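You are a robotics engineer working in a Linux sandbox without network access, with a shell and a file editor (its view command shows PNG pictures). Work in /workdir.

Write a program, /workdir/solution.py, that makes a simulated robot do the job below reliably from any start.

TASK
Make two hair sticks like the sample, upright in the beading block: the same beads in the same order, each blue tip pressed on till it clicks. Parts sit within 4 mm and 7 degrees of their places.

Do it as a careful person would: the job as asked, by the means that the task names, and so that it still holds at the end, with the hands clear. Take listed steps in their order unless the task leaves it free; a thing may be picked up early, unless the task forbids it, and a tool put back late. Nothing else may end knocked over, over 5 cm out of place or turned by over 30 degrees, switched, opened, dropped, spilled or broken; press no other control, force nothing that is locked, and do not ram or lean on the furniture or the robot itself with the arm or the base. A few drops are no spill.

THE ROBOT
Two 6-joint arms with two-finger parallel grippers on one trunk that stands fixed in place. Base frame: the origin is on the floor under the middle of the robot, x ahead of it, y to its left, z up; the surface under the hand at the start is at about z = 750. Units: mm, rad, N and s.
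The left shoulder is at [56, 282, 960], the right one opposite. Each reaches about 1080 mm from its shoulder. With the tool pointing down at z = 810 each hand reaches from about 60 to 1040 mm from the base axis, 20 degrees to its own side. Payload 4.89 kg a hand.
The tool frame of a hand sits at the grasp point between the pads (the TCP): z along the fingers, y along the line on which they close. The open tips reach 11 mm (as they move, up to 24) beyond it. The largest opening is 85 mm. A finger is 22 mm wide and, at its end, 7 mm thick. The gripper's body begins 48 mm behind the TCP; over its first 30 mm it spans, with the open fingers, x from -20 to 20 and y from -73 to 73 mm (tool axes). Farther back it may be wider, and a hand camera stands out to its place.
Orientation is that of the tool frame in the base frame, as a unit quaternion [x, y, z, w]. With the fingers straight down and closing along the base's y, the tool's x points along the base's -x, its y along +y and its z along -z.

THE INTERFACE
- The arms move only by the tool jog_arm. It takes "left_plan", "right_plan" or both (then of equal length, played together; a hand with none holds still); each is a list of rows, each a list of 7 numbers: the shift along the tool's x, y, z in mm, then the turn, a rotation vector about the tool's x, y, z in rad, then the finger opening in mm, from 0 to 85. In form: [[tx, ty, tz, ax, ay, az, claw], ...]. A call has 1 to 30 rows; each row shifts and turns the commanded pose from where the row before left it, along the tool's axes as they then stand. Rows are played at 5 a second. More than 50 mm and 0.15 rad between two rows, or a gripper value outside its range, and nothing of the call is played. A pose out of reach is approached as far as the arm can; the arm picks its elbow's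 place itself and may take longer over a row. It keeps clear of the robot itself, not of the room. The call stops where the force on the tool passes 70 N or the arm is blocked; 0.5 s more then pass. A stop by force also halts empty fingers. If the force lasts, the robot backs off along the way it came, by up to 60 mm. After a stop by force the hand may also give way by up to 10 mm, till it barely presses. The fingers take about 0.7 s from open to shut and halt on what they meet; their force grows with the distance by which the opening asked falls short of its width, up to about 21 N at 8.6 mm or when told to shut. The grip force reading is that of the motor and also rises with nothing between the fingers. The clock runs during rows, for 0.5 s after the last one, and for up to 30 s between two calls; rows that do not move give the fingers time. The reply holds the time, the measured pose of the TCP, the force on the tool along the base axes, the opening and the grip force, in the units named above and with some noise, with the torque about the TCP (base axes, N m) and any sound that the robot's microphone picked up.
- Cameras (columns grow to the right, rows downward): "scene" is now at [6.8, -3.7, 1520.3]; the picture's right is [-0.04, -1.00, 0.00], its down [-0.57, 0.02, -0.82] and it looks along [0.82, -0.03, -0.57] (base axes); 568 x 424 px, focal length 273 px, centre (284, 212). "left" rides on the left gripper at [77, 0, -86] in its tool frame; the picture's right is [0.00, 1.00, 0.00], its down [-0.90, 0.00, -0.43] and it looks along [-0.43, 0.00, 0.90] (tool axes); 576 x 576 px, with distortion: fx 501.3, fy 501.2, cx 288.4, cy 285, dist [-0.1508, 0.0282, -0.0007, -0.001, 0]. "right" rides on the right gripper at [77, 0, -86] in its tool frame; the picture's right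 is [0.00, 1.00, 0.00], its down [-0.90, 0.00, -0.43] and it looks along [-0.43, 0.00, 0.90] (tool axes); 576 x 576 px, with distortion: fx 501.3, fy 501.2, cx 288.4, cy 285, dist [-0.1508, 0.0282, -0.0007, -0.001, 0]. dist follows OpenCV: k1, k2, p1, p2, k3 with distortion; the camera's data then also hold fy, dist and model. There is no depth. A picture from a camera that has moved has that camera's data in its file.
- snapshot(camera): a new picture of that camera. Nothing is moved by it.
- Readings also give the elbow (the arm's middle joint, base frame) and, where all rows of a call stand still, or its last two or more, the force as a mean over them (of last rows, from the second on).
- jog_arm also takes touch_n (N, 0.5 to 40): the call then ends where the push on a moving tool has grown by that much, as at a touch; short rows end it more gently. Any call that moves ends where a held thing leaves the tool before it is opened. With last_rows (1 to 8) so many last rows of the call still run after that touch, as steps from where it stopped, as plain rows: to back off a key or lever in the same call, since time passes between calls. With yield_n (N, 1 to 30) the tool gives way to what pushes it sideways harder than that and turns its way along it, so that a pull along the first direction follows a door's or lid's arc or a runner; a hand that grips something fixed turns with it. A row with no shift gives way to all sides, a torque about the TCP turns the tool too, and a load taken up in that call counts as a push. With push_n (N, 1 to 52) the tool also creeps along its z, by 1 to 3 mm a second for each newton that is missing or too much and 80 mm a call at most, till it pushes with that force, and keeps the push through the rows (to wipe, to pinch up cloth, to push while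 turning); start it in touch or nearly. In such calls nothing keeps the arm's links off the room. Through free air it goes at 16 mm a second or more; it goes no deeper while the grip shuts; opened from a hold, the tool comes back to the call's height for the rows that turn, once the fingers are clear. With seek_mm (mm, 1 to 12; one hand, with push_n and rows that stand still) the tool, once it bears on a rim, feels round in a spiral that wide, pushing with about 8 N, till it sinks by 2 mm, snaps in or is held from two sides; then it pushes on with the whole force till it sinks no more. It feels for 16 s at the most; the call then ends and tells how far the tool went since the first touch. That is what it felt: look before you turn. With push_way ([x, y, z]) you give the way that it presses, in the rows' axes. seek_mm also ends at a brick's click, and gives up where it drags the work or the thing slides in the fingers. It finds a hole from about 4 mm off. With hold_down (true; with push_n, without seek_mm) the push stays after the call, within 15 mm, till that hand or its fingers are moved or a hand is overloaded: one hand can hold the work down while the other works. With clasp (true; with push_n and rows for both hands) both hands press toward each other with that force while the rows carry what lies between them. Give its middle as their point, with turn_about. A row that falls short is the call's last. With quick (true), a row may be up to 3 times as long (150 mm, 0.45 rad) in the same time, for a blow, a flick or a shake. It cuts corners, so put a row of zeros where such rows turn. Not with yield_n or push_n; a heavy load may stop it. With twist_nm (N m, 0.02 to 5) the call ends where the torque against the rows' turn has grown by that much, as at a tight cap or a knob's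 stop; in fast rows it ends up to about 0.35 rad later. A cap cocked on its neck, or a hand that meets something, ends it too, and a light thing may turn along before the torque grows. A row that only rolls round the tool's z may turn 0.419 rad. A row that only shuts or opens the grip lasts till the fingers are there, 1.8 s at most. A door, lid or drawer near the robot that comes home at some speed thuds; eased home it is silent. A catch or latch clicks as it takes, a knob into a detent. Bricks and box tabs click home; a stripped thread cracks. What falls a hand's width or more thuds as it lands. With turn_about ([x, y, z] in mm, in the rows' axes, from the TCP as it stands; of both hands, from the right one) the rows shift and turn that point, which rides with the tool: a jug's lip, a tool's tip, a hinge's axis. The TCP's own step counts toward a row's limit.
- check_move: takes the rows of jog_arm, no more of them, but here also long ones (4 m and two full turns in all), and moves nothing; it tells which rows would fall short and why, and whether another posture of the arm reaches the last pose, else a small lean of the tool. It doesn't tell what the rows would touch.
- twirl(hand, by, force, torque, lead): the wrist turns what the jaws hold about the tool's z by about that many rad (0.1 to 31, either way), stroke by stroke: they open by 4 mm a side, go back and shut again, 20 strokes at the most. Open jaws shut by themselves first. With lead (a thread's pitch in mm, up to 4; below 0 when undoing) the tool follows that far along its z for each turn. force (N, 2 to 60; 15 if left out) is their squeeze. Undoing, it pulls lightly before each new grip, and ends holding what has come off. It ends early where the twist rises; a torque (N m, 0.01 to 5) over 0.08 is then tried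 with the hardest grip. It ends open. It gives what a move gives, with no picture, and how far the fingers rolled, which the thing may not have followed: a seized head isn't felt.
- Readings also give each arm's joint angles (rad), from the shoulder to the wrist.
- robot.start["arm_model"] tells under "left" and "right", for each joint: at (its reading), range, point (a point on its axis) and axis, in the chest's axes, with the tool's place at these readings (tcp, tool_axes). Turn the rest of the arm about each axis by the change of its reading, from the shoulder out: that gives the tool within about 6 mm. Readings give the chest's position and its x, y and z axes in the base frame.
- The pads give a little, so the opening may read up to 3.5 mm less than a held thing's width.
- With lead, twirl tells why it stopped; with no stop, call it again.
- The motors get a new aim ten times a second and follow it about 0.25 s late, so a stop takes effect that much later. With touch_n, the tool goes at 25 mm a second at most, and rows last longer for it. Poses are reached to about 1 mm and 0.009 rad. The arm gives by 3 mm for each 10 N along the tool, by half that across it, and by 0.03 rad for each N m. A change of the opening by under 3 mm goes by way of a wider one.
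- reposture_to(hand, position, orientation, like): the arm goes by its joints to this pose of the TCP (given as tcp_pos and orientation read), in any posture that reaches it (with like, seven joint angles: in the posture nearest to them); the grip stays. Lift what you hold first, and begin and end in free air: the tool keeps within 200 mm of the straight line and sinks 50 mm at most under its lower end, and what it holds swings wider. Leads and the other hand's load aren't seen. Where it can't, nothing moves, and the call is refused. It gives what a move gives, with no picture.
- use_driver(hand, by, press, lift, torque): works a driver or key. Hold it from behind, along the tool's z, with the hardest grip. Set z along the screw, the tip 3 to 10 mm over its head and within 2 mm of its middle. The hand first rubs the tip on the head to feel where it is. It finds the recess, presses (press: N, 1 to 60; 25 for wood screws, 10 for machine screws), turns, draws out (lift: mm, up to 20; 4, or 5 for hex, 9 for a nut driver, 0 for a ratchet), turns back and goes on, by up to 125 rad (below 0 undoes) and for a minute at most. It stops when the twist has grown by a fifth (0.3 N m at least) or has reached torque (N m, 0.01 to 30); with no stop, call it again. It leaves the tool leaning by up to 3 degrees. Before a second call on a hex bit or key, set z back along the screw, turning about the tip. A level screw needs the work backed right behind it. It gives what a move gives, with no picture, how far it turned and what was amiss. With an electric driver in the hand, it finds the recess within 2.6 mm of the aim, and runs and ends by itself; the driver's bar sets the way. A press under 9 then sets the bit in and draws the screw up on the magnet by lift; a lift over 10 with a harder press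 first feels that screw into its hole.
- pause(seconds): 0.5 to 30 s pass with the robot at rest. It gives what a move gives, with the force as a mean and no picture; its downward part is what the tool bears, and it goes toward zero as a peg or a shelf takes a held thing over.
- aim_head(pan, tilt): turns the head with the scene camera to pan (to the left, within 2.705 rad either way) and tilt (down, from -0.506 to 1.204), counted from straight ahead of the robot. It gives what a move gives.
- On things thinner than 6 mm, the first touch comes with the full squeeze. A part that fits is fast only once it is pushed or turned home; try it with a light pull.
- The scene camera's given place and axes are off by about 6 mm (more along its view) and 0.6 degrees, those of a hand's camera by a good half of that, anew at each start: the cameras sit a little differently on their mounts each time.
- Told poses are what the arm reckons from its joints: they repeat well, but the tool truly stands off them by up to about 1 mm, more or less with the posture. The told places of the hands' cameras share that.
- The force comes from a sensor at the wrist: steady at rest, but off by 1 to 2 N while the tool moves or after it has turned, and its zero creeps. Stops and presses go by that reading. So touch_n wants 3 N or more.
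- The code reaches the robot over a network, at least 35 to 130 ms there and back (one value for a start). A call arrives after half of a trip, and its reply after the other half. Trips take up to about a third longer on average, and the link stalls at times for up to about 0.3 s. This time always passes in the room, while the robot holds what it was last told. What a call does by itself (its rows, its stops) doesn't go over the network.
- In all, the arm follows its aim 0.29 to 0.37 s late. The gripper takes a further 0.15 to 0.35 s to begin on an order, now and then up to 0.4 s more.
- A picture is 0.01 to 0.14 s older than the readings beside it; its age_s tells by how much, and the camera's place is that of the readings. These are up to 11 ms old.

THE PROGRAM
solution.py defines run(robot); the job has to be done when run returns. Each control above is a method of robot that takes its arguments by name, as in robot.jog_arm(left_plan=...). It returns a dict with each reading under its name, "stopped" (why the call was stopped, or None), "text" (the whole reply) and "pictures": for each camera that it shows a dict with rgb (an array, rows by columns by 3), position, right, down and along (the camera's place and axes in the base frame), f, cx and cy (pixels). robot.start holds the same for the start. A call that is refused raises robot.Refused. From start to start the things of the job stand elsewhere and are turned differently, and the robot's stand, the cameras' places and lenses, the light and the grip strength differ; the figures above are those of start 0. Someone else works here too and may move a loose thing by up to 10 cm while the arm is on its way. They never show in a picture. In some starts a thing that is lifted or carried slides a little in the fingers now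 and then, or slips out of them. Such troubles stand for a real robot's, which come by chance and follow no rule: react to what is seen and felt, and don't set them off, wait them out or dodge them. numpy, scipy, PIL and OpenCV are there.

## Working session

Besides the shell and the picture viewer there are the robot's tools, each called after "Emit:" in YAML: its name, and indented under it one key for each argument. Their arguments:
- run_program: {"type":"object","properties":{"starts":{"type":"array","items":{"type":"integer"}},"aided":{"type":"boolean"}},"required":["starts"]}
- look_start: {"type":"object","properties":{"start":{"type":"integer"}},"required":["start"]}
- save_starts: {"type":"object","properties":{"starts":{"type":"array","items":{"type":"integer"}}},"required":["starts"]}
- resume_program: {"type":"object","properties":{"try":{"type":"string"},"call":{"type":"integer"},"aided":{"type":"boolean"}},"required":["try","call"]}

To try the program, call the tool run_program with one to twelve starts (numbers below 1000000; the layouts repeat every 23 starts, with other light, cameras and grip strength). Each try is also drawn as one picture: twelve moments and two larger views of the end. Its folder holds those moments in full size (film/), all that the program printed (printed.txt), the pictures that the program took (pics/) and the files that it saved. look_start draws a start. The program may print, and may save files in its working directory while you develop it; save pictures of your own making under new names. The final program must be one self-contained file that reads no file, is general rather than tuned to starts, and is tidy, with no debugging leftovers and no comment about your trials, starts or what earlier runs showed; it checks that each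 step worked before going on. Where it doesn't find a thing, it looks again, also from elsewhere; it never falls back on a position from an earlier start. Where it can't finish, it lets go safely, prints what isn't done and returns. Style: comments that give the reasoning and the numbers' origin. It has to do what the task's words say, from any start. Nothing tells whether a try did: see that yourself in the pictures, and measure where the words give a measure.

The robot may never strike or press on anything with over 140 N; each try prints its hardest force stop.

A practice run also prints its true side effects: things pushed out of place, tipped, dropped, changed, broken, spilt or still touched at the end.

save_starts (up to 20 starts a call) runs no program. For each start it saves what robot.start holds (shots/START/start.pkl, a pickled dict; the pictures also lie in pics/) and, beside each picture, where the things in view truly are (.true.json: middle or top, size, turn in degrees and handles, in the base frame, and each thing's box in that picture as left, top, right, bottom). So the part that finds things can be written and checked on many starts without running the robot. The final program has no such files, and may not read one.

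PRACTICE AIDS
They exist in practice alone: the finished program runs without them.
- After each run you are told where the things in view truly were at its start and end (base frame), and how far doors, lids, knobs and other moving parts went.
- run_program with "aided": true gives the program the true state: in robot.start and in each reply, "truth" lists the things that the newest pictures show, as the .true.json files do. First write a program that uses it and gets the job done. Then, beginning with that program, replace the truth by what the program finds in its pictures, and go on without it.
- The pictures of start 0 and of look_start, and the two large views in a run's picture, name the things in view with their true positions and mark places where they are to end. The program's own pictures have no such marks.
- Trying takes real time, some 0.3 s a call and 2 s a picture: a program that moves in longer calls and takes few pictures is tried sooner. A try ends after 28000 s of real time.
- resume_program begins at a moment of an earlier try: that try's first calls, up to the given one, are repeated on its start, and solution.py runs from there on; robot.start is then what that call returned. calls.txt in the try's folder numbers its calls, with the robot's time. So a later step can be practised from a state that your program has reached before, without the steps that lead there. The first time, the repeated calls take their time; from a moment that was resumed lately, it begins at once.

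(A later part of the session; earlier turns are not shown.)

Emit:
run_program:
  starts: [92,93,94,95,96,98,99,100,101,102]
  aided: true

```text
start 92: the program ran to its end; ended at 1111 s after 584 calls; force stops 0; side effects: none; picture: runs/017_start92/film.png
truly, at the start (base frame, mm): hair stick middle [695.0, 50.0, 774.0], turned 0.0 degrees; barrel bead middle [769.0, 182.0, 765.0], turned 97.0 degrees; disc bead middle [659.0, 196.0, 759.0], turned 74.0 degrees; round bead middle [718.0, 241.0, 765.0], turned -4.0 degrees; hair stick middle [742.0, 50.0, 774.0], turned 0.0 degrees; barrel bead middle [853.0, 265.0, 765.0], turned -75.0 degrees; round bead middle [851.0, -165.0, 765.0], turned -13.0 degrees; small bead middle [899.0, -86.0, 764.0], turned -134.0 degrees; pointed tip middle [790.0, 146.0, 767.0], turned 167.0 degrees; pointed tip middle [718.0, -58.0, 767.0], turned -176.0 degrees; flat paint brush middle [705.0, 385.0, 754.0], turned -98.0 degrees; painted t-shirt middle [553.0, 589.0, 782.0], its own corners (two of the hem, then the upper outer ends) [[474.0, 585.0, 751.0], [546.0, 593.0, 751.0], [602.0, 491.0, 751.0], [498.0, 666.0, 751.0]], the middle of its top edge [637.0, 567.0, 755.0], 20% lying open; resin brush middle [738.0, 385.0, 753.0], turned -94.0 degrees; wooden liner brush middle [715.0, -295.0, 753.0], turned 103.0 degrees; blue paint jar lid middle [825.0, -225.0, 785.0], turned -80.0 degrees; blue paint jar middle [825.0, -225.0, 768.0], turned -80.0 degrees
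truly, at the end (base frame, mm): hair stick middle [825.0, 88.0, 850.0], turned -40.0 degrees; barrel bead middle [823.0, 7.0, 883.0], turned 109.0 degrees; disc bead middle [823.0, 7.0, 895.0], turned -64.0 degrees; round bead middle [822.0, 7.0, 907.0], turned 24.0 degrees; small bead middle [822.0, 7.0, 921.0], turned -51.0 degrees; hair stick middle [823.0, 8.0, 850.0], turned -63.0 degrees; barrel bead middle [826.0, 87.0, 883.0], turned -93.0 degrees; disc bead middle [825.0, 87.0, 895.0], turned 163.0 degrees; round bead middle [825.0, 87.0, 907.0], turned 0.0 degrees; small bead middle [825.0, 87.0, 921.0], turned -131.0 degrees; pointed tip middle [825.0, 87.0, 936.0], turned 161.0 degrees; pointed tip middle [822.0, 6.0, 936.0], turned 144.0 degrees; painted t-shirt middle [553.0, 589.0, 782.0], its own corners (two of the hem, then the upper outer ends) [[474.0, 585.0, 751.0], [546.0, 593.0, 751.0], [602.0, 491.0, 751.0], [498.0, 666.0, 751.0]], the middle of its top edge [637.0, 567.0, 755.0], 20% lying open; polishing cloth middle [571.0, -605.0, 768.0], its own corners [[503.0, -530.0, 755.0], [485.0, -613.0, 756.0], [652.0, -627.0, 751.0], [612.0, -507.0, 751.0]], 24% lying open; flat paint brush middle [705.0, 385.0, 754.0], turned -98.0 degrees; resin brush middle [738.0, 385.0, 753.0], turned -94.0 degrees
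[90] The sample, from the collar up: red bead, white bead, green bead, yellow bead
[247] Trying again: the left arm did not arrive: dropped on purpose.
[584] Both hair sticks stand finished in the block.
[584] calls 584 cpu 218 07:39 08:15

start 93: the program ran to its end; ended at 1037 s after 545 calls; force stops 0; side effects: none; picture: runs/017_start93/film.png
truly, at the start (base frame, mm): hair stick middle [695.0, 100.0, 774.0], turned 0.0 degrees; barrel bead middle [745.0, 396.0, 759.0], turned 22.0 degrees; disc bead middle [827.0, 311.0, 763.0], turned 168.0 degrees; round bead middle [703.0, 296.0, 765.0], turned 29.0 degrees; hair stick middle [742.0, 100.0, 774.0], turned 0.0 degrees; barrel bead middle [652.0, -37.0, 759.0], turned -39.0 degrees; disc bead middle [895.0, 60.0, 763.0], turned 174.0 degrees; round bead middle [852.0, -106.0, 765.0], turned -32.0 degrees; small bead middle [676.0, 222.0, 764.0], turned 85.0 degrees; pointed tip middle [629.0, 91.0, 757.0], turned -48.0 degrees; pointed tip middle [773.0, -175.0, 760.0], turned 134.0 degrees; flat paint brush middle [705.0, 435.0, 754.0], turned -98.0 degrees; resin brush middle [748.0, 476.0, 753.0], turned -98.0 degrees; painted t-shirt middle [553.0, 639.0, 782.0], its own corners (two of the hem, then the upper outer ends) [[474.0, 635.0, 751.0], [546.0, 643.0, 751.0], [602.0, 541.0, 751.0], [498.0, 716.0, 751.0]], the middle of its top edge [637.0, 617.0, 755.0], 20% lying open; mixing dish middle [840.0, 400.0, 763.0], turned -60.0 degrees; wooden liner brush middle [715.0, -245.0, 753.0], turned 103.0 degrees
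truly, at the end (base frame, mm): hair stick middle [757.0, 53.0, 764.0], turned 179.0 degrees; barrel bead middle [825.0, 59.0, 883.0], turned -24.0 degrees; hair stick middle [825.0, 59.0, 850.0], turned -54.0 degrees; disc bead middle [826.0, 58.0, 895.0], turned 177.0 degrees; round bead middle [826.0, 58.0, 907.0], turned -34.0 degrees; small bead middle [825.0, 58.0, 921.0], turned 102.0 degrees; pointed tip middle [825.0, 57.0, 936.0], turned 145.0 degrees; polishing cloth middle [571.0, -555.0, 768.0], its own corners [[503.0, -480.0, 755.0], [485.0, -563.0, 756.0], [652.0, -577.0, 751.0], [612.0, -457.0, 751.0]], 24% lying open; painted t-shirt middle [553.0, 639.0, 782.0], its own corners (two of the hem, then the upper outer ends) [[474.0, 635.0, 751.0], [546.0, 643.0, 751.0], [602.0, 541.0, 751.0], [498.0, 716.0, 751.0]], the middle of its top edge [637.0, 617.0, 755.0], 20% lying open; flat paint brush middle [705.0, 435.0, 754.0], turned -98.0 degrees; resin brush middle [748.0, 476.0, 753.0], turned -98.0 degrees
truly, parts that move: banding wheel turns from 0 (shut) to 360 (open) degrees: -0 at the start, -0 to -0 on the way, -0 at the end
[85] The sample, from the collar up: red bead, white bead, green bead, yellow bead
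[124] Trying again: the left arm did not arrive: dropped on purpose.
[181] Trying again: the left arm did not arrive: dropped on purpose.
[545] Not done: the left hair stick: no loose stick is to be seen.
[545] calls 545 cpu 218 07:39 08:09

start 94: the program ran to its end; ended at 1172 s after 621 calls; force stops 0; side effects: none; picture: runs/017_start94/film.png
truly, at the start (base frame, mm): hair stick middle [695.0, 150.0, 774.0], turned 0.0 degrees; barrel bead middle [798.0, 248.0, 765.0], turned 109.0 degrees; disc bead middle [825.0, 345.0, 763.0], turned -75.0 degrees; round bead middle [854.0, 2.0, 765.0], turned -27.0 degrees; hair stick middle [742.0, 150.0, 774.0], turned 0.0 degrees; barrel bead middle [896.0, 228.0, 765.0], turned 130.0 degrees; disc bead middle [875.0, -53.0, 763.0], turned 72.0 degrees; round bead middle [681.0, -68.0, 765.0], turned -167.0 degrees; small bead middle [688.0, -22.0, 764.0], turned 12.0 degrees; pointed tip middle [652.0, 117.0, 757.0], turned -75.0 degrees; pointed tip middle [812.0, -20.0, 767.0], turned -134.0 degrees; wooden liner brush middle [715.0, -195.0, 753.0], turned 103.0 degrees; flat paint brush middle [705.0, 485.0, 754.0], turned -98.0 degrees; blue paint jar lid middle [825.0, -125.0, 785.0], turned -80.0 degrees; cotton bud middle [785.0, -210.0, 752.0], turned 70.0 degrees; resin brush middle [738.0, 485.0, 753.0], turned -94.0 degrees
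truly, at the end (base frame, mm): hair stick middle [828.0, 111.0, 850.0], turned -50.0 degrees; barrel bead middle [829.0, 189.0, 883.0], turned 111.0 degrees; disc bead middle [829.0, 189.0, 895.0], turned -88.0 degrees; round bead middle [829.0, 188.0, 907.0], turned 16.0 degrees; small bead middle [829.0, 112.0, 921.0], turned -132.0 degrees; hair stick middle [828.0, 189.0, 850.0], turned 21.0 degrees; barrel bead middle [829.0, 111.0, 883.0], turned 152.0 degrees; disc bead middle [829.0, 111.0, 895.0], turned 64.0 degrees; round bead middle [829.0, 112.0, 907.0], turned -120.0 degrees; small bead middle [830.0, 188.0, 921.0], turned 56.0 degrees; pointed tip middle [830.0, 189.0, 936.0], turned -39.0 degrees; polishing cloth middle [571.0, -505.0, 768.0], its own corners [[503.0, -430.0, 755.0], [485.0, -513.0, 756.0], [652.0, -527.0, 751.0], [612.0, -407.0, 751.0]], 24% lying open; painted t-shirt middle [553.0, 689.0, 782.0], its own corners (two of the hem, then the upper outer ends) [[474.0, 685.0, 751.0], [546.0, 693.0, 751.0], [602.0, 591.0, 751.0], [498.0, 766.0, 751.0]], the middle of its top edge [637.0, 667.0, 755.0], 20% lying open; flat paint brush middle [705.0, 485.0, 754.0], turned -98.0 degrees; resin brush middle [738.0, 485.0, 753.0], turned -94.0 degrees
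truly, parts that move: curing lamp button slides from 0 (shut) to 2 (open) mm: -0 at the start, -0 to -0 on the way, -0 at the end
[85] The sample, from the collar up: red bead, white bead, green bead, yellow bead
[122] Trying again: the left arm did not arrive: dropped on purpose.
[147] Trying again: the right arm did not arrive: dropped on purpose.
[171] Trying again: the right arm did not arrive: dropped on purpose.
[392] Trying again: the fingers closed to 0.0 mm, which is not the blue tip.
[621] Both hair sticks stand finished in the block.
[621] calls 621 cpu 219 07:38 08:16

start 95: the program ran to its end; ended at 1504 s after 785 calls; force stops 0; side effects: none; picture: runs/017_start95/film.png
truly, at the start (base frame, mm): hair stick middle [745.0, -50.0, 774.0], turned 0.0 degrees; barrel bead middle [945.0, 17.0, 765.0], turned -11.0 degrees; disc bead middle [797.0, 217.0, 757.0], turned 25.0 degrees; round bead middle [903.0, -145.0, 765.0], turned -13.0 degrees; small bead middle [960.0, -19.0, 764.0], turned -90.0 degrees; hair stick middle [792.0, -50.0, 774.0], turned 0.0 degrees; barrel bead middle [730.0, -250.0, 765.0], turned -77.0 degrees; disc bead middle [897.0, -231.0, 763.0], turned -12.0 degrees; round bead middle [945.0, -249.0, 765.0], turned 90.0 degrees; small bead middle [894.0, -268.0, 764.0], turned 155.0 degrees; pointed tip middle [727.0, 121.0, 767.0], turned 178.0 degrees; pointed tip middle [822.0, -250.0, 767.0], turned 39.0 degrees; wooden liner brush middle [765.0, -395.0, 753.0], turned 103.0 degrees; cotton bud middle [835.0, -410.0, 752.0], turned 70.0 degrees; blue paint jar lid middle [875.0, -325.0, 785.0], turned -80.0 degrees; cotton bud middle [858.0, -435.0, 752.0], turned 81.0 degrees
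truly, at the end (base frame, mm): hair stick middle [875.0, -10.0, 850.0], turned -6.0 degrees; barrel bead middle [876.0, -10.0, 883.0], turned -136.0 degrees; disc bead middle [876.0, -10.0, 895.0], turned 63.0 degrees; round bead middle [877.0, -10.0, 907.0], turned -36.0 degrees; small bead middle [877.0, -10.0, 921.0], turned 81.0 degrees; hair stick middle [875.0, -91.0, 850.0], turned -44.0 degrees; barrel bead middle [875.0, -92.0, 883.0], turned -144.0 degrees; disc bead middle [874.0, -92.0, 895.0], turned 8.0 degrees; round bead middle [875.0, -92.0, 907.0], turned 81.0 degrees; small bead middle [875.0, -92.0, 921.0], turned 165.0 degrees; painted t-shirt middle [603.0, 489.0, 782.0], its own corners (two of the hem, then the upper outer ends) [[524.0, 485.0, 751.0], [596.0, 493.0, 751.0], [652.0, 391.0, 751.0], [548.0, 566.0, 751.0]], the middle of its top edge [687.0, 467.0, 755.0], 20% lying open
truly, parts that move: banding wheel turns from 0 (shut) to 360 (open) degrees: -0 at the start, -0 to -0 on the way, -0 at the end; curing lamp button slides from 0 (shut) to 2 (open) mm: -0 at the start, -0 to -0 on the way, -0 at the end; curing lamp drawer slides from 0 (shut) to 100 (open) mm: 0 at the start, 0 to 0 on the way, 0 at the end; hair dryer switch slides from 0 (shut) to 24 (open) mm: -0 at the start, -0 to -0 on the way, -0 at the end; plain jewellery box lid turns from 0 (shut) to 105 (open) degrees: -0 at the start, -0 to -0 on the way, -0 at the end
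[93] The sample, from the collar up: red bead, white bead, green bead, yellow bead
[111] Trying again: the right arm did not arrive: dropped on purpose.
[129] Trying again: the yellow bead is no longer where it was.
[285] Trying again: the left arm did not arrive: dropped on purpose.
[299] Trying again: there is no room to grip the white bead at [884.  52. 763.].
[381] Trying again: the right arm did not arrive: dropped on purpose.
[568] Trying again: no camera can get a view of [1170.   -6.  761.].
[785] Both hair sticks stand finished in the block.
[785] calls 785 cpu 296 07:38 08:26

start 96: the program ran to its end; ended at 1155 s after 634 calls; force stops 0; side effects: none; picture: runs/017_start96/film.png
truly, at the start (base frame, mm): hair stick middle [745.0, 150.0, 774.0], turned 0.0 degrees; barrel bead middle [845.0, 268.0, 765.0], turned 24.0 degrees; disc bead middle [726.0, 445.0, 755.0], turned 27.0 degrees; round bead middle [671.0, 73.0, 758.0], turned 136.0 degrees; small bead middle [805.0, 291.0, 764.0], turned -36.0 degrees; hair stick middle [792.0, 150.0, 774.0], turned 0.0 degrees; barrel bead middle [775.0, -68.0, 765.0], turned -73.0 degrees; round bead middle [954.0, 201.0, 765.0], turned 108.0 degrees; small bead middle [827.0, 34.0, 764.0], turned -4.0 degrees; pointed tip middle [932.0, 39.0, 767.0], turned -176.0 degrees; pointed tip middle [725.0, 36.0, 767.0], turned 77.0 degrees; wooden liner brush middle [765.0, -195.0, 753.0], turned 103.0 degrees; cotton bud middle [835.0, -210.0, 752.0], turned 70.0 degrees; polishing cloth middle [621.0, -505.0, 768.0], its own corners [[553.0, -430.0, 755.0], [535.0, -513.0, 756.0], [702.0, -527.0, 751.0], [662.0, -407.0, 751.0]], 24% lying open; cotton bud middle [858.0, -235.0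, 752.0], turned 81.0 degrees; blue paint jar lid middle [875.0, -125.0, 785.0], turned -80.0 degrees
truly, at the end (base frame, mm): hair stick middle [875.0, 190.0, 850.0], turned -40.0 degrees; barrel bead middle [876.0, 190.0, 883.0], turned 3.0 degrees; disc bead middle [875.0, 110.0, 895.0], turned -74.0 degrees; round bead middle [875.0, 190.0, 907.0], turned 162.0 degrees; small bead middle [875.0, 110.0, 921.0], turned -34.0 degrees; hair stick middle [875.0, 110.0, 850.0], turned -68.0 degrees; barrel bead middle [875.0, 110.0, 883.0], turned -56.0 degrees; disc bead middle [876.0, 190.0, 895.0], turned -23.0 degrees; round bead middle [874.0, 110.0, 907.0], turned 120.0 degrees; small bead middle [876.0, 190.0, 921.0], turned 11.0 degrees; pointed tip middle [876.0, 190.0, 936.0], turned -167.0 degrees; polishing cloth middle [621.0, -505.0, 768.0], its own corners [[553.0, -430.0, 755.0], [535.0, -513.0, 756.0], [702.0, -527.0, 751.0], [662.0, -407.0, 751.0]], 24% lying open; painted t-shirt middle [603.0, 689.0, 782.0], its own corners (two of the hem, then the upper outer ends) [[524.0, 685.0, 751.0], [596.0, 693.0, 751.0], [652.0, 591.0, 751.0], [548.0, 766.0, 751.0]], the middle of its top edge [687.0, 667.0, 755.0], 20% lying open
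truly, parts that move: banding wheel turns from 0 (shut) to 360 (open) degrees: -0 at the start, -0 to -0 on the way, -0 at the end
[85] The sample, from the collar up: red bead, white bead, green bead, yellow bead
[226] Trying again: the left arm did not arrive: dropped on purpose.
[398] Trying again: the left arm did not arrive: dropped on purpose.
[440] Trying again: the left arm did not arrive: dropped on purpose.
[634] Both hair sticks stand finished in the block.
[634] calls 634 cpu 210 07:38 08:14

start 98: the program ran to its end; ended at 989 s after 494 calls; force stops 0; side effects: none; picture: runs/017_start98/film.png
truly, at the start (base frame, mm): hair stick middle [745.0, -50.0, 774.0], turned 0.0 degrees; barrel bead middle [749.0, -160.0, 765.0], turned -89.0 degrees; disc bead middle [958.0, -21.0, 763.0], turned 65.0 degrees; round bead middle [792.0, -161.0, 765.0], turned -118.0 degrees; small bead middle [789.0, 150.0, 764.0], turned 172.0 degrees; hair stick middle [792.0, -50.0, 774.0], turned 0.0 degrees; barrel bead middle [726.0, -320.0, 757.0], turned -69.0 degrees; disc bead middle [729.0, 116.0, 763.0], turned 36.0 degrees; round bead middle [772.0, -255.0, 765.0], turned 163.0 degrees; small bead middle [909.0, -141.0, 764.0], turned -95.0 degrees; pointed tip middle [791.0, 109.0, 767.0], turned -47.0 degrees; pointed tip middle [916.0, -240.0, 767.0], turned -46.0 degrees; flat paint brush middle [755.0, 285.0, 754.0], turned -98.0 degrees; wooden liner brush middle [765.0, -395.0, 753.0], turned 103.0 degrees; resin brush middle [788.0, 285.0, 753.0], turned -94.0 degrees; blue paint jar lid middle [875.0, -325.0, 785.0], turned -80.0 degrees
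truly, at the end (base frame, mm): hair stick middle [875.0, -10.0, 850.0], turned -15.0 degrees; disc bead middle [958.0, -21.0, 763.0], turned 65.0 degrees; round bead middle [875.0, -92.0, 907.0], turned -138.0 degrees; hair stick middle [875.0, -91.0, 850.0], turned -58.0 degrees; disc bead middle [875.0, -92.0, 895.0], turned 120.0 degrees; round bead middle [772.0, -255.0, 765.0], turned 163.0 degrees; small bead middle [875.0, -92.0, 921.0], turned -119.0 degrees; pointed tip middle [875.0, -92.0, 936.0], turned -55.0 degrees; pointed tip middle [916.0, -240.0, 767.0], turned -46.0 degrees; painted t-shirt middle [603.0, 489.0, 782.0], its own corners (two of the hem, then the upper outer ends) [[524.0, 485.0, 751.0], [596.0, 493.0, 751.0], [652.0, 391.0, 751.0], [548.0, 566.0, 751.0]], the middle of its top edge [687.0, 467.0, 755.0], 20% lying open
truly, parts that move: banding wheel turns from 0 (shut) to 360 (open) degrees: -0 at the start, -0 to -0 on the way, -0 at the end; curing lamp button slides from 0 (shut) to 2 (open) mm: -0 at the start, -0 to -0 on the way, -0 at the end
[110] The sample, from the collar up: red bead, white bead, green bead, yellow bead
[117] Trying again: there is no room to grip the white bead at [958. -22. 763.].
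[439] Trying again: there is no room to grip the white bead at [958. -21. 763.].
[445] Trying again: there is no room to grip the white bead at [958. -21. 763.].
[451] Trying again: there is no room to grip the white bead at [958. -21. 763.].
[457] Trying again: there is no room to grip the white bead at [957. -21. 763.].
[463] Trying again: there is no room to grip the white bead at [958. -21. 763.].
[469] Trying again: there is no room to grip the white bead at [958. -21. 763.].
[475] Trying again: there is no room to grip the white bead at [957. -21. 763.].
[481] Trying again: there is no room to grip the white bead at [958. -21. 763.].
[487] Trying again: there is no room to grip the white bead at [957. -21. 763.].
[494] Not done: the left hair stick: there is no room to grip the white bead at [957. -21. 763.].
[494] calls 494 cpu 272 07:38 08:09

start 99: the program ran to its end; ended at 1225 s after 657 calls; force stops 0; side effects: none; picture: runs/017_start99/film.png
truly, at the start (base frame, mm): hair stick middle [795.0, 150.0, 774.0], turned 0.0 degrees; barrel bead middle [932.0, 365.0, 765.0], turned 25.0 degrees; disc bead middle [759.0, 81.0, 760.0], turned -17.0 degrees; round bead middle [860.0, 14.0, 765.0], turned -170.0 degrees; small bead middle [767.0, 430.0, 756.0], turned -147.0 degrees; hair stick middle [842.0, 150.0, 774.0], turned 0.0 degrees; barrel bead middle [942.0, 11.0, 765.0], turned 103.0 degrees; disc bead middle [865.0, -28.0, 763.0], turned 84.0 degrees; round bead middle [983.0, 66.0, 765.0], turned -81.0 degrees; small bead middle [870.0, -147.0, 756.0], turned -50.0 degrees; pointed tip middle [744.0, 33.0, 757.0], turned -58.0 degrees; pointed tip middle [833.0, -102.0, 757.0], turned 155.0 degrees; wooden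 liner brush middle [815.0, -195.0, 753.0], turned 103.0 degrees; cotton bud middle [885.0, -210.0, 752.0], turned 70.0 degrees; blue paint jar lid middle [925.0, -125.0, 785.0], turned -80.0 degrees
truly, at the end (base frame, mm): small bead middle [767.0, 430.0, 756.0], turned -147.0 degrees; hair stick middle [927.0, 191.0, 850.0], turned 98.0 degrees; polishing cloth middle [671.0, -505.0, 768.0], its own corners [[603.0, -430.0, 755.0], [585.0, -513.0, 756.0], [752.0, -527.0, 751.0], [712.0, -407.0, 751.0]], 24% lying open
truly, parts that move: curing lamp button slides from 0 (shut) to 2 (open) mm: -0 at the start, -0 to -0 on the way, -0 at the end; curing lamp drawer slides from 0 (shut) to 100 (open) mm: 0 at the start, 0 to 0 on the way, 0 at the end
[86] The sample, from the collar up: red bead, white bead, green bead, yellow bead
[124] Trying again: the right arm did not arrive: dropped on purpose.
[305] Trying again: the left arm did not arrive: dropped on purpose.
[342] Trying again: the left arm did not arrive: dropped on purpose.
[356] Trying again: there is no room to grip the green bead at [793. 165. 767.].
[362] Trying again: there is no room to grip the green bead at [793. 165. 767.].
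[602] Trying again: there is no room to grip the green bead at [1069. -161.  759.].
[608] Trying again: there is no room to grip the green bead at [1069. -161.  759.].
[614] Trying again: there is no room to grip the green bead at [1070. -162.  759.].
[620] Trying again: there is no room to grip the green bead at [1069. -161.  759.].
[626] Trying again: there is no room to grip the green bead at [1069. -161.  759.].
[632] Trying again: there is no room to grip the green bead at [1069. -161.  759.].
[638] Trying again: there is no room to grip the green bead at [1069. -161.  759.].
[644] Trying again: there is no room to grip the green bead at [1070. -161.  757.].
[650] Trying again: there is no room to grip the green bead at [1069. -161.  759.].
[657] Not done: the left hair stick: there is no room to grip the green bead at [1069. -161.  759.].
[657] calls 657 cpu 255 07:38 08:17

start 100: the program ran to its end; ended at 1053 s after 577 calls; force stops 0; side effects: none; picture: runs/017_start100/film.png
truly, at the start (base frame, mm): hair stick middle [695.0, 0.0, 774.0], turned 0.0 degrees; barrel bead middle [690.0, 196.0, 765.0], turned -154.0 degrees; disc bead middle [827.0, 196.0, 763.0], turned -47.0 degrees; round bead middle [727.0, -160.0, 765.0], turned -165.0 degrees; small bead middle [728.0, 244.0, 757.0], turned 173.0 degrees; hair stick middle [742.0, 0.0, 774.0], turned 0.0 degrees; barrel bead middle [908.0, -165.0, 765.0], turned 121.0 degrees; disc bead middle [790.0, -112.0, 763.0], turned 85.0 degrees; round bead middle [759.0, -296.0, 757.0], turned -22.0 degrees; small bead middle [805.0, 137.0, 764.0], turned 158.0 degrees; pointed tip middle [669.0, 148.0, 767.0], turned -38.0 degrees; pointed tip middle [710.0, -227.0,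 767.0], turned 89.0 degrees; flat paint brush middle [705.0, 335.0, 754.0], turned -98.0 degrees; resin brush middle [738.0, 335.0, 753.0], turned -94.0 degrees; sample middle [882.0, 150.0, 852.0], turned -90.0 degrees; mixing dish middle [840.0, 300.0, 763.0], turned -60.0 degrees
truly, at the end (base frame, mm): hair stick middle [827.0, 38.0, 850.0], turned -24.0 degrees; barrel bead middle [827.0, 38.0, 883.0], turned -164.0 degrees; disc bead middle [827.0, 37.0, 895.0], turned -55.0 degrees; round bead middle [827.0, 37.0, 907.0], turned 155.0 degrees; small bead middle [827.0, 37.0, 921.0], turned -168.0 degrees; hair stick middle [826.0, -41.0, 850.0], turned -45.0 degrees; barrel bead middle [826.0, -40.0, 883.0], turned 146.0 degrees; disc bead middle [825.0, -41.0, 895.0], turned 75.0 degrees; round bead middle [826.0, -41.0, 907.0], turned -24.0 degrees; small bead middle [826.0, -41.0, 921.0], turned 144.0 degrees; pointed tip middle [827.0, 36.0, 936.0], turned 36.0 degrees; painted t-shirt middle [553.0, 539.0, 782.0], its own corners (two of the hem, then the upper outer ends) [[474.0, 535.0, 751.0], [546.0, 543.0, 751.0], [602.0, 441.0, 751.0], [498.0, 616.0, 751.0]], the middle of its top edge [637.0, 517.0, 755.0], 20% lying open; polishing cloth middle [571.0, -655.0, 768.0], its own corners [[503.0, -580.0, 755.0], [484.0, -663.0, 756.0], [652.0, -677.0, 751.0], [612.0, -557.0, 751.0]], 24% lying open; flat paint brush middle [705.0, 335.0, 754.0], turned -98.0 degrees; wooden liner brush middle [715.0, -345.0, 753.0], turned 103.0 degrees; resin brush middle [738.0, 335.0, 753.0], turned -94.0 degrees
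truly, parts that move: banding wheel turns from 0 (shut) to 360 (open) degrees: -0 at the start, -0 to -0 on the way, -0 at the end; curing lamp button slides from 0 (shut) to 2 (open) mm: -0 at the start, -0 to -0 on the way, -0 at the end; curing lamp drawer slides from 0 (shut) to 100 (open) mm: 0 at the start, 0 to 0 on the way, 0 at the end
[93] The sample, from the collar up: red bead, white bead, green bead, yellow bead
[310] Trying again: the right arm did not arrive: dropped on purpose.
[577] Both hair sticks stand finished in the block.
[577] calls 577 cpu 196 07:38 08:11

start 101: the program ran to its end; ended at 1336 s after 730 calls; force stops 0; side effects: none; picture: runs/017_start101/film.png
truly, at the start (base frame, mm): hair stick middle [695.0, 100.0, 774.0], turned 0.0 degrees; barrel bead middle [753.0, 382.0, 757.0], turned 19.0 degrees; disc bead middle [706.0, 284.0, 763.0], turned -31.0 degrees; round bead middle [716.0, 341.0, 758.0], turned -100.0 degrees; hair stick middle [742.0, 100.0, 774.0], turned 0.0 degrees; barrel bead middle [887.0, 161.0, 765.0], turned 142.0 degrees; disc bead middle [903.0, -45.0, 763.0], turned -17.0 degrees; round bead middle [755.0, -163.0, 757.0], turned -12.0 degrees; small bead middle [872.0, -139.0, 756.0], turned -125.0 degrees; pointed tip middle [654.0, 261.0, 757.0], turned 91.0 degrees; pointed tip middle [700.0, -89.0, 767.0], turned 176.0 degrees; wooden liner brush middle [715.0, -245.0, 753.0], turned 103.0 degrees; blue paint jar lid middle [825.0, -175.0, 785.0], turned -80.0 degrees; cotton bud middle [785.0, -260.0, 752.0], turned 70.0 degrees; blue paint jar middle [825.0, -175.0, 768.0], turned -80.0 degrees; cotton bud middle [808.0, -285.0, 752.0], turned 81.0 degrees
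truly, at the end (base frame, mm): hair stick middle [824.0, 140.0, 850.0], turned -37.0 degrees; barrel bead middle [823.0, 141.0, 883.0], turned 87.0 degrees; disc bead middle [822.0, 141.0, 895.0], turned -30.0 degrees; round bead middle [822.0, 141.0, 907.0], turned -150.0 degrees; small bead middle [829.0, 60.0, 921.0], turned -103.0 degrees; hair stick middle [827.0, 60.0, 850.0], turned -72.0 degrees; barrel bead middle [828.0, 60.0, 883.0], turned 140.0 degrees; disc bead middle [828.0, 60.0, 895.0], turned -9.0 degrees; round bead middle [828.0, 60.0, 907.0], turned -4.0 degrees; small bead middle [822.0, 141.0, 921.0], turned -83.0 degrees; pointed tip middle [822.0, 141.0, 936.0], turned 77.0 degrees; polishing cloth middle [571.0, -555.0, 768.0], its own corners [[503.0, -480.0, 755.0], [485.0, -563.0, 756.0], [652.0, -577.0, 751.0], [612.0, -457.0, 751.0]], 24% lying open; painted t-shirt middle [553.0, 639.0, 782.0], its own corners (two of the hem, then the upper outer ends) [[474.0, 635.0, 751.0], [546.0, 643.0, 751.0], [602.0, 541.0, 751.0], [498.0, 716.0, 751.0]], the middle of its top edge [637.0, 617.0, 755.0], 20% lying open; flat paint brush middle [706.0, 435.0, 754.0], turned -100.0 degrees; resin brush middle [738.0, 435.0, 753.0], turned -94.0 degrees
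truly, parts that move: curing lamp button slides from 0 (shut) to 2 (open) mm: -0 at the start, -0 to -0 on the way, -0 at the end; banding wheel turns from 0 (shut) to 360 (open) degrees: -0 at the start, -0 to -0 on the way, -0 at the end
[85] The sample, from the collar up: red bead, white bead, green bead, yellow bead
[296] Trying again: the right arm did not arrive: dropped on purpose.
[321] Trying again: the right arm did not arrive: dropped on purpose.
[347] Trying again: the right arm did not arrive: dropped on purpose.
[505] Trying again: the white bead is no longer where it was.
[558] Trying again: there is no room to grip the green bead at [716. 341. 759.].
[651] Trying again: the blue tip is no longer where it was.
[667] Trying again: the left arm did not arrive: stopped in row 26 (left hand): the held thing left the tool; the commanded pose is now the measured one.
[730] Both hair sticks stand finished in the block.
[730] calls 730 cpu 252 07:38 08:21

start 102: the program ran to its end; ended at 1305 s after 696 calls; force stops 0; side effects: none; picture: runs/017_start102/film.png
truly, at the start (base frame, mm): hair stick middle [745.0, 50.0, 774.0], turned 0.0 degrees; barrel bead middle [725.0, 312.0, 757.0], turned 154.0 degrees; disc bead middle [722.0, 237.0, 763.0], turned 165.0 degrees; round bead middle [868.0, 231.0, 765.0], turned 141.0 degrees; small bead middle [792.0, 271.0, 764.0], turned -42.0 degrees; hair stick middle [792.0, 50.0, 774.0], turned 0.0 degrees; barrel bead middle [900.0, -200.0, 759.0], turned 146.0 degrees; round bead middle [793.0, -61.0, 765.0], turned 76.0 degrees; small bead middle [950.0, -105.0, 764.0], turned -6.0 degrees; pointed tip middle [935.0, 114.0, 767.0], turned 180.0 degrees; pointed tip middle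 [786.0, 161.0, 767.0], turned -147.0 degrees; wooden liner brush middle [765.0, -295.0, 753.0], turned 103.0 degrees; flat paint brush middle [755.0, 385.0, 754.0], turned -98.0 degrees; resin brush middle [788.0, 385.0, 753.0], turned -94.0 degrees; blue paint jar lid middle [875.0, -225.0, 785.0], turned -80.0 degrees; cotton bud middle [835.0, -310.0, 752.0], turned 70.0 degrees
truly, at the end (base frame, mm): hair stick middle [873.0, 89.0, 850.0], turned 7.0 degrees; barrel bead middle [876.0, 9.0, 883.0], turned -127.0 degrees; disc bead middle [872.0, 88.0, 895.0], turned 53.0 degrees; round bead middle [872.0, 88.0, 907.0], turned 129.0 degrees; small bead middle [872.0, 88.0, 921.0], turned -2.0 degrees; hair stick middle [876.0, 10.0, 850.0], turned -27.0 degrees; barrel bead middle [872.0, 88.0, 883.0], turned 107.0 degrees; disc bead middle [877.0, 9.0, 895.0], turned -10.0 degrees; round bead middle [877.0, 9.0, 907.0], turned 54.0 degrees; small bead middle [877.0, 9.0, 921.0], turned -57.0 degrees; pointed tip middle [871.0, 88.0, 936.0], turned -128.0 degrees; painted t-shirt middle [603.0, 589.0, 782.0], its own corners (two of the hem, then the upper outer ends) [[524.0, 585.0, 751.0], [596.0, 593.0, 751.0], [652.0, 491.0, 751.0], [548.0, 666.0, 751.0]], the middle of its top edge [687.0, 567.0, 755.0], 20% lying open; polishing cloth middle [621.0, -605.0, 768.0], its own corners [[553.0, -530.0, 755.0], [535.0, -613.0, 756.0], [702.0, -627.0, 751.0], [662.0, -507.0, 751.0]], 24% lying open; flat paint brush middle [755.0, 385.0, 754.0], turned -98.0 degrees
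truly, parts that move: banding wheel turns from 0 (shut) to 360 (open) degrees: -0 at the start, -0 to -0 on the way, -0 at the end; curing lamp button slides from 0 (shut) to 2 (open) mm: -0 at the start, -0 to -0 on the way, -0 at the end; hair dryer switch slides from 0 (shut) to 24 (open) mm: -0 at the start, -0 to -0 on the way, -0 at the end; curing lamp drawer slides from 0 (shut) to 100 (open) mm: 0 at the start, 0 to 0 on the way, 0 at the end
[91] The sample, from the collar up: red bead, white bead, green bead, yellow bead
[231] Trying again: the left arm did not arrive: dropped on purpose.
[324] Trying again: the right arm did not arrive: dropped on purpose.
[515] Trying again: the left arm did not arrive: dropped on purpose.
[529] Trying again: there is no room to grip the white bead at [846. 312. 755.].
[696] Both hair sticks stand finished in the block.
[696] calls 696 cpu 246 07:38 08:19
```

```bash
cd /workdir; ls; wc -l src/*.py; cat build.sh; ls runs | tail -30
```

```text
build.sh
dev
mont.py
pics
runs
shots
solution.py
src
start0
t1.py
  108 src/a_head.py
   56 src/b_hand.py
  161 src/c_view.py
   77 src/d_block.py
  395 src/e_parts.py
   99 src/f_terrain.py
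  283 src/g_arm.py
  196 src/h_plan.py
  285 src/i_bench.py
  338 src/j_job.py
 1998 total
#!/bin/bash
# lib.py = the program proper; solution.py gets the dev files given as arguments appended
cd /workdir && cat src/*.py > dev/lib.py && if [ "$1" != lib ]; then cat src/*.py "$@" > solution.py; fi
015_start2
015_start20
015_start3
015_start4
015_start5
015_start6
015_start7
015_start8
016_start12
016_start13
016_start14
016_start15
016_start16
016_start17
016_start18
016_start19
016_start20
016_start21
016_start22
016_start5
017_start100
017_start101
017_start102
017_start92
017_start93
017_start94
017_start95
017_start96
017_start98
017_start99
```

```bash
cd /workdir; cat src/a_head.py src/b_hand.py
```

```text
"""Make two beaded hair sticks like the sample, upright in the beading block.

1. Find the block, and calibrate each hand camera on the block's two holes.
2. Photograph the table: loose parts, the sample's order of beads, what stands about.
3. Stand the sticks in the holes, thread the beads, press the tips on till they snap.
4. Check both sticks against the sample.

The pins lie at the edge of the arms' reach, so the tool nearly always leans.
Every grasp is chosen together with the pose in which the thing is put in
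place. One arm works while the other waits at its side.

Units are mm, rad and N, in the base frame unless said otherwise. A pose is a
position and a 3 x 3 matrix whose columns are the tool's axes.
"""
import copy
import itertools
from dataclasses import dataclass, field, replace
from functools import cached_property

import cv2
import numpy as np
from scipy.optimize import least_squares
from scipy.spatial import KDTree
from scipy.spatial.transform import Rotation

UP = np.array([0.0, 0.0, 1.0])
DEG = np.pi / 180

# ---------------------------------------------------------------------------
# The things' sizes, measured in close pictures. Their places are always seen.
# ---------------------------------------------------------------------------
TABLE_Z = 750.0
BOARD_Z = TABLE_Z + 8
BLOCK_Z = BOARD_Z + 52
HOLE_PITCH = 80.0
HOLE_DEPTH = 44.0
HOLE_RIMS = [(7.0, 0.0), (4.6, 3.0)]  # radius and depth of the countersink's two edges

# Along a stick, from its wooden point to the end of its brass pin.
COLLAR_END = 110.0
STICK_LENGTH = 169.0
STACK_Z = BLOCK_Z - HOLE_DEPTH + COLLAR_END  # where a standing stick's first bead rests
PIN_Z = BLOCK_Z - HOLE_DEPTH + STICK_LENGTH


class Setback(Exception):
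    """A step did not work out. The caller may look again and retry."""


class Missing(Setback):
    """A part is nowhere to be found, so retrying is of no use."""


# ---------------------------------------------------------------------------
# Geometry. Most functions take single vectors as well as stacks of them.
# ---------------------------------------------------------------------------
def norm(v):
    return np.linalg.norm(v, axis=-1)


def unit(v):
    v = np.asarray(v, float)
    return v / np.maximum(norm(v), 1e-9)[..., None]


def dot(a, b):
    return (a * b).sum(-1)


def across(v, axis):
    """The unit vector nearest to v that is square to a unit axis."""
    return unit(v - dot(v, axis)[..., None] * axis)


def heading(angle):
    return np.stack([np.cos(angle), np.sin(angle), np.zeros_like(angle)], -1)


def at_height(point, z):
    return np.array([point[0], point[1], z], float)


def turn(rotvec):
    return Rotation.from_rotvec(rotvec).as_matrix()


def rotvec(matrix):
    return Rotation.from_matrix(matrix).as_rotvec()


def tool_axes(closing, lean):
    """Tool axes with the fingers closing along `closing`.

    At lean 0 the fingers point as far down as they can. A positive lean brings
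    the camera above the fingers, a negative one under the hand.
    """
    down = across(-UP, closing)
    lean = np.asarray(lean)[..., None]
    z = np.cos(lean) * down + np.sin(lean) * np.cross(closing, down)
    y = np.broadcast_to(closing, z.shape)
    return np.stack([np.cross(y, z), y, z], -1)


def grid(*values):
    """All combinations of the values, as one flat array for each argument."""
    return [m.ravel() for m in np.meshgrid(*values, indexing="ij")]


# ---------------------------------------------------------------------------
# The hand's shape, in the tool frame
# ---------------------------------------------------------------------------
OPEN = 85.0
SLACK = 12.0  # how much wider than a part the fingers open round it
PAD_HALF_WIDTH = 11.0
CAMERA_PLACE = np.array([77.0, 0.0, -86.0])
CAMERA_AXES = unit([[0, 1, 0], [-0.902, 0, -0.431], [-0.431, 0, 0.902]])  # right, down, along


def finger_reach(gap):
    """How far the fingers end beyond the TCP: 11 open, 24 shut, on a 57.5 mm link."""
    return np.sqrt(57.5 ** 2 - (gap / 2 - 5.7) ** 2) - 33.0


def hand_boxes(gap):
    """Boxes (x, y and z range) round the fingertips, and round the rest of the hand."""
    end, inner = finger_reach(gap), gap / 2

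    def pair(half_width, thickness, start, stop):
        return [((-half_width, half_width), (side * inner, side * (inner + thickness)),
                 (end - start, end - stop)) for side in (1, -1)]

    tips = pair(PAD_HALF_WIDTH, 7.5, 38, 0) + pair(8, 14, 38, 5)  # pads, their backing
    wide = 62 + 0.14 * gap  # across the knuckles
    rest = pair(20, 16, 62, 37)  # inner links
    rest += pair(14, min(37, wide - inner), 52, 40) + pair(14, min(46, wide - inner), 68, 52)  # outer links
    rest += [((-14, 14), (-wide, wide), (-80, end - 68)),  # knuckles
             ((-20, 20), (-44, 44), (-80, end - 62)),  # palm
             ((-55, 42), (-44, 44), (-150, -80)),  # motor housing
             ((40, 98), (-16, 16), (-125, -80)),  # camera on its bracket
             ((-48, 48), (-48, 48), (-290, -150))]  # last wrist link
    return tips, rest


def box_points(boxes, spacing):
    """Points on the faces of boxes."""
    clouds = []
    for box in boxes:
        points = np.stack(grid(*[np.linspace(a, b, int(abs(b - a) / spacing) + 2) for a, b in box]), -1)
        clouds.append(points[np.isclose(points[:, :, None], box).any((1, 2))])
    return np.concatenate(clouds)


def hand_points(*gaps, fingertips=True):
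    """Points all over the hand, with the fingers at each of some gaps."""
    boxes = [hand_boxes(gap) for gap in gaps]
    clouds = [box_points(rest, 16) for _, rest in boxes] + [box_points(tips, 10) for tips, _ in boxes if fingertips]
    return np.unique(np.concatenate(clouds), axis=0)


def placed(points, position, axes):
    """Tool-frame points in the base frame, for one pose or a stack of poses."""
    return position[..., None, :] + points @ np.swapaxes(axes, -1, -2)
```

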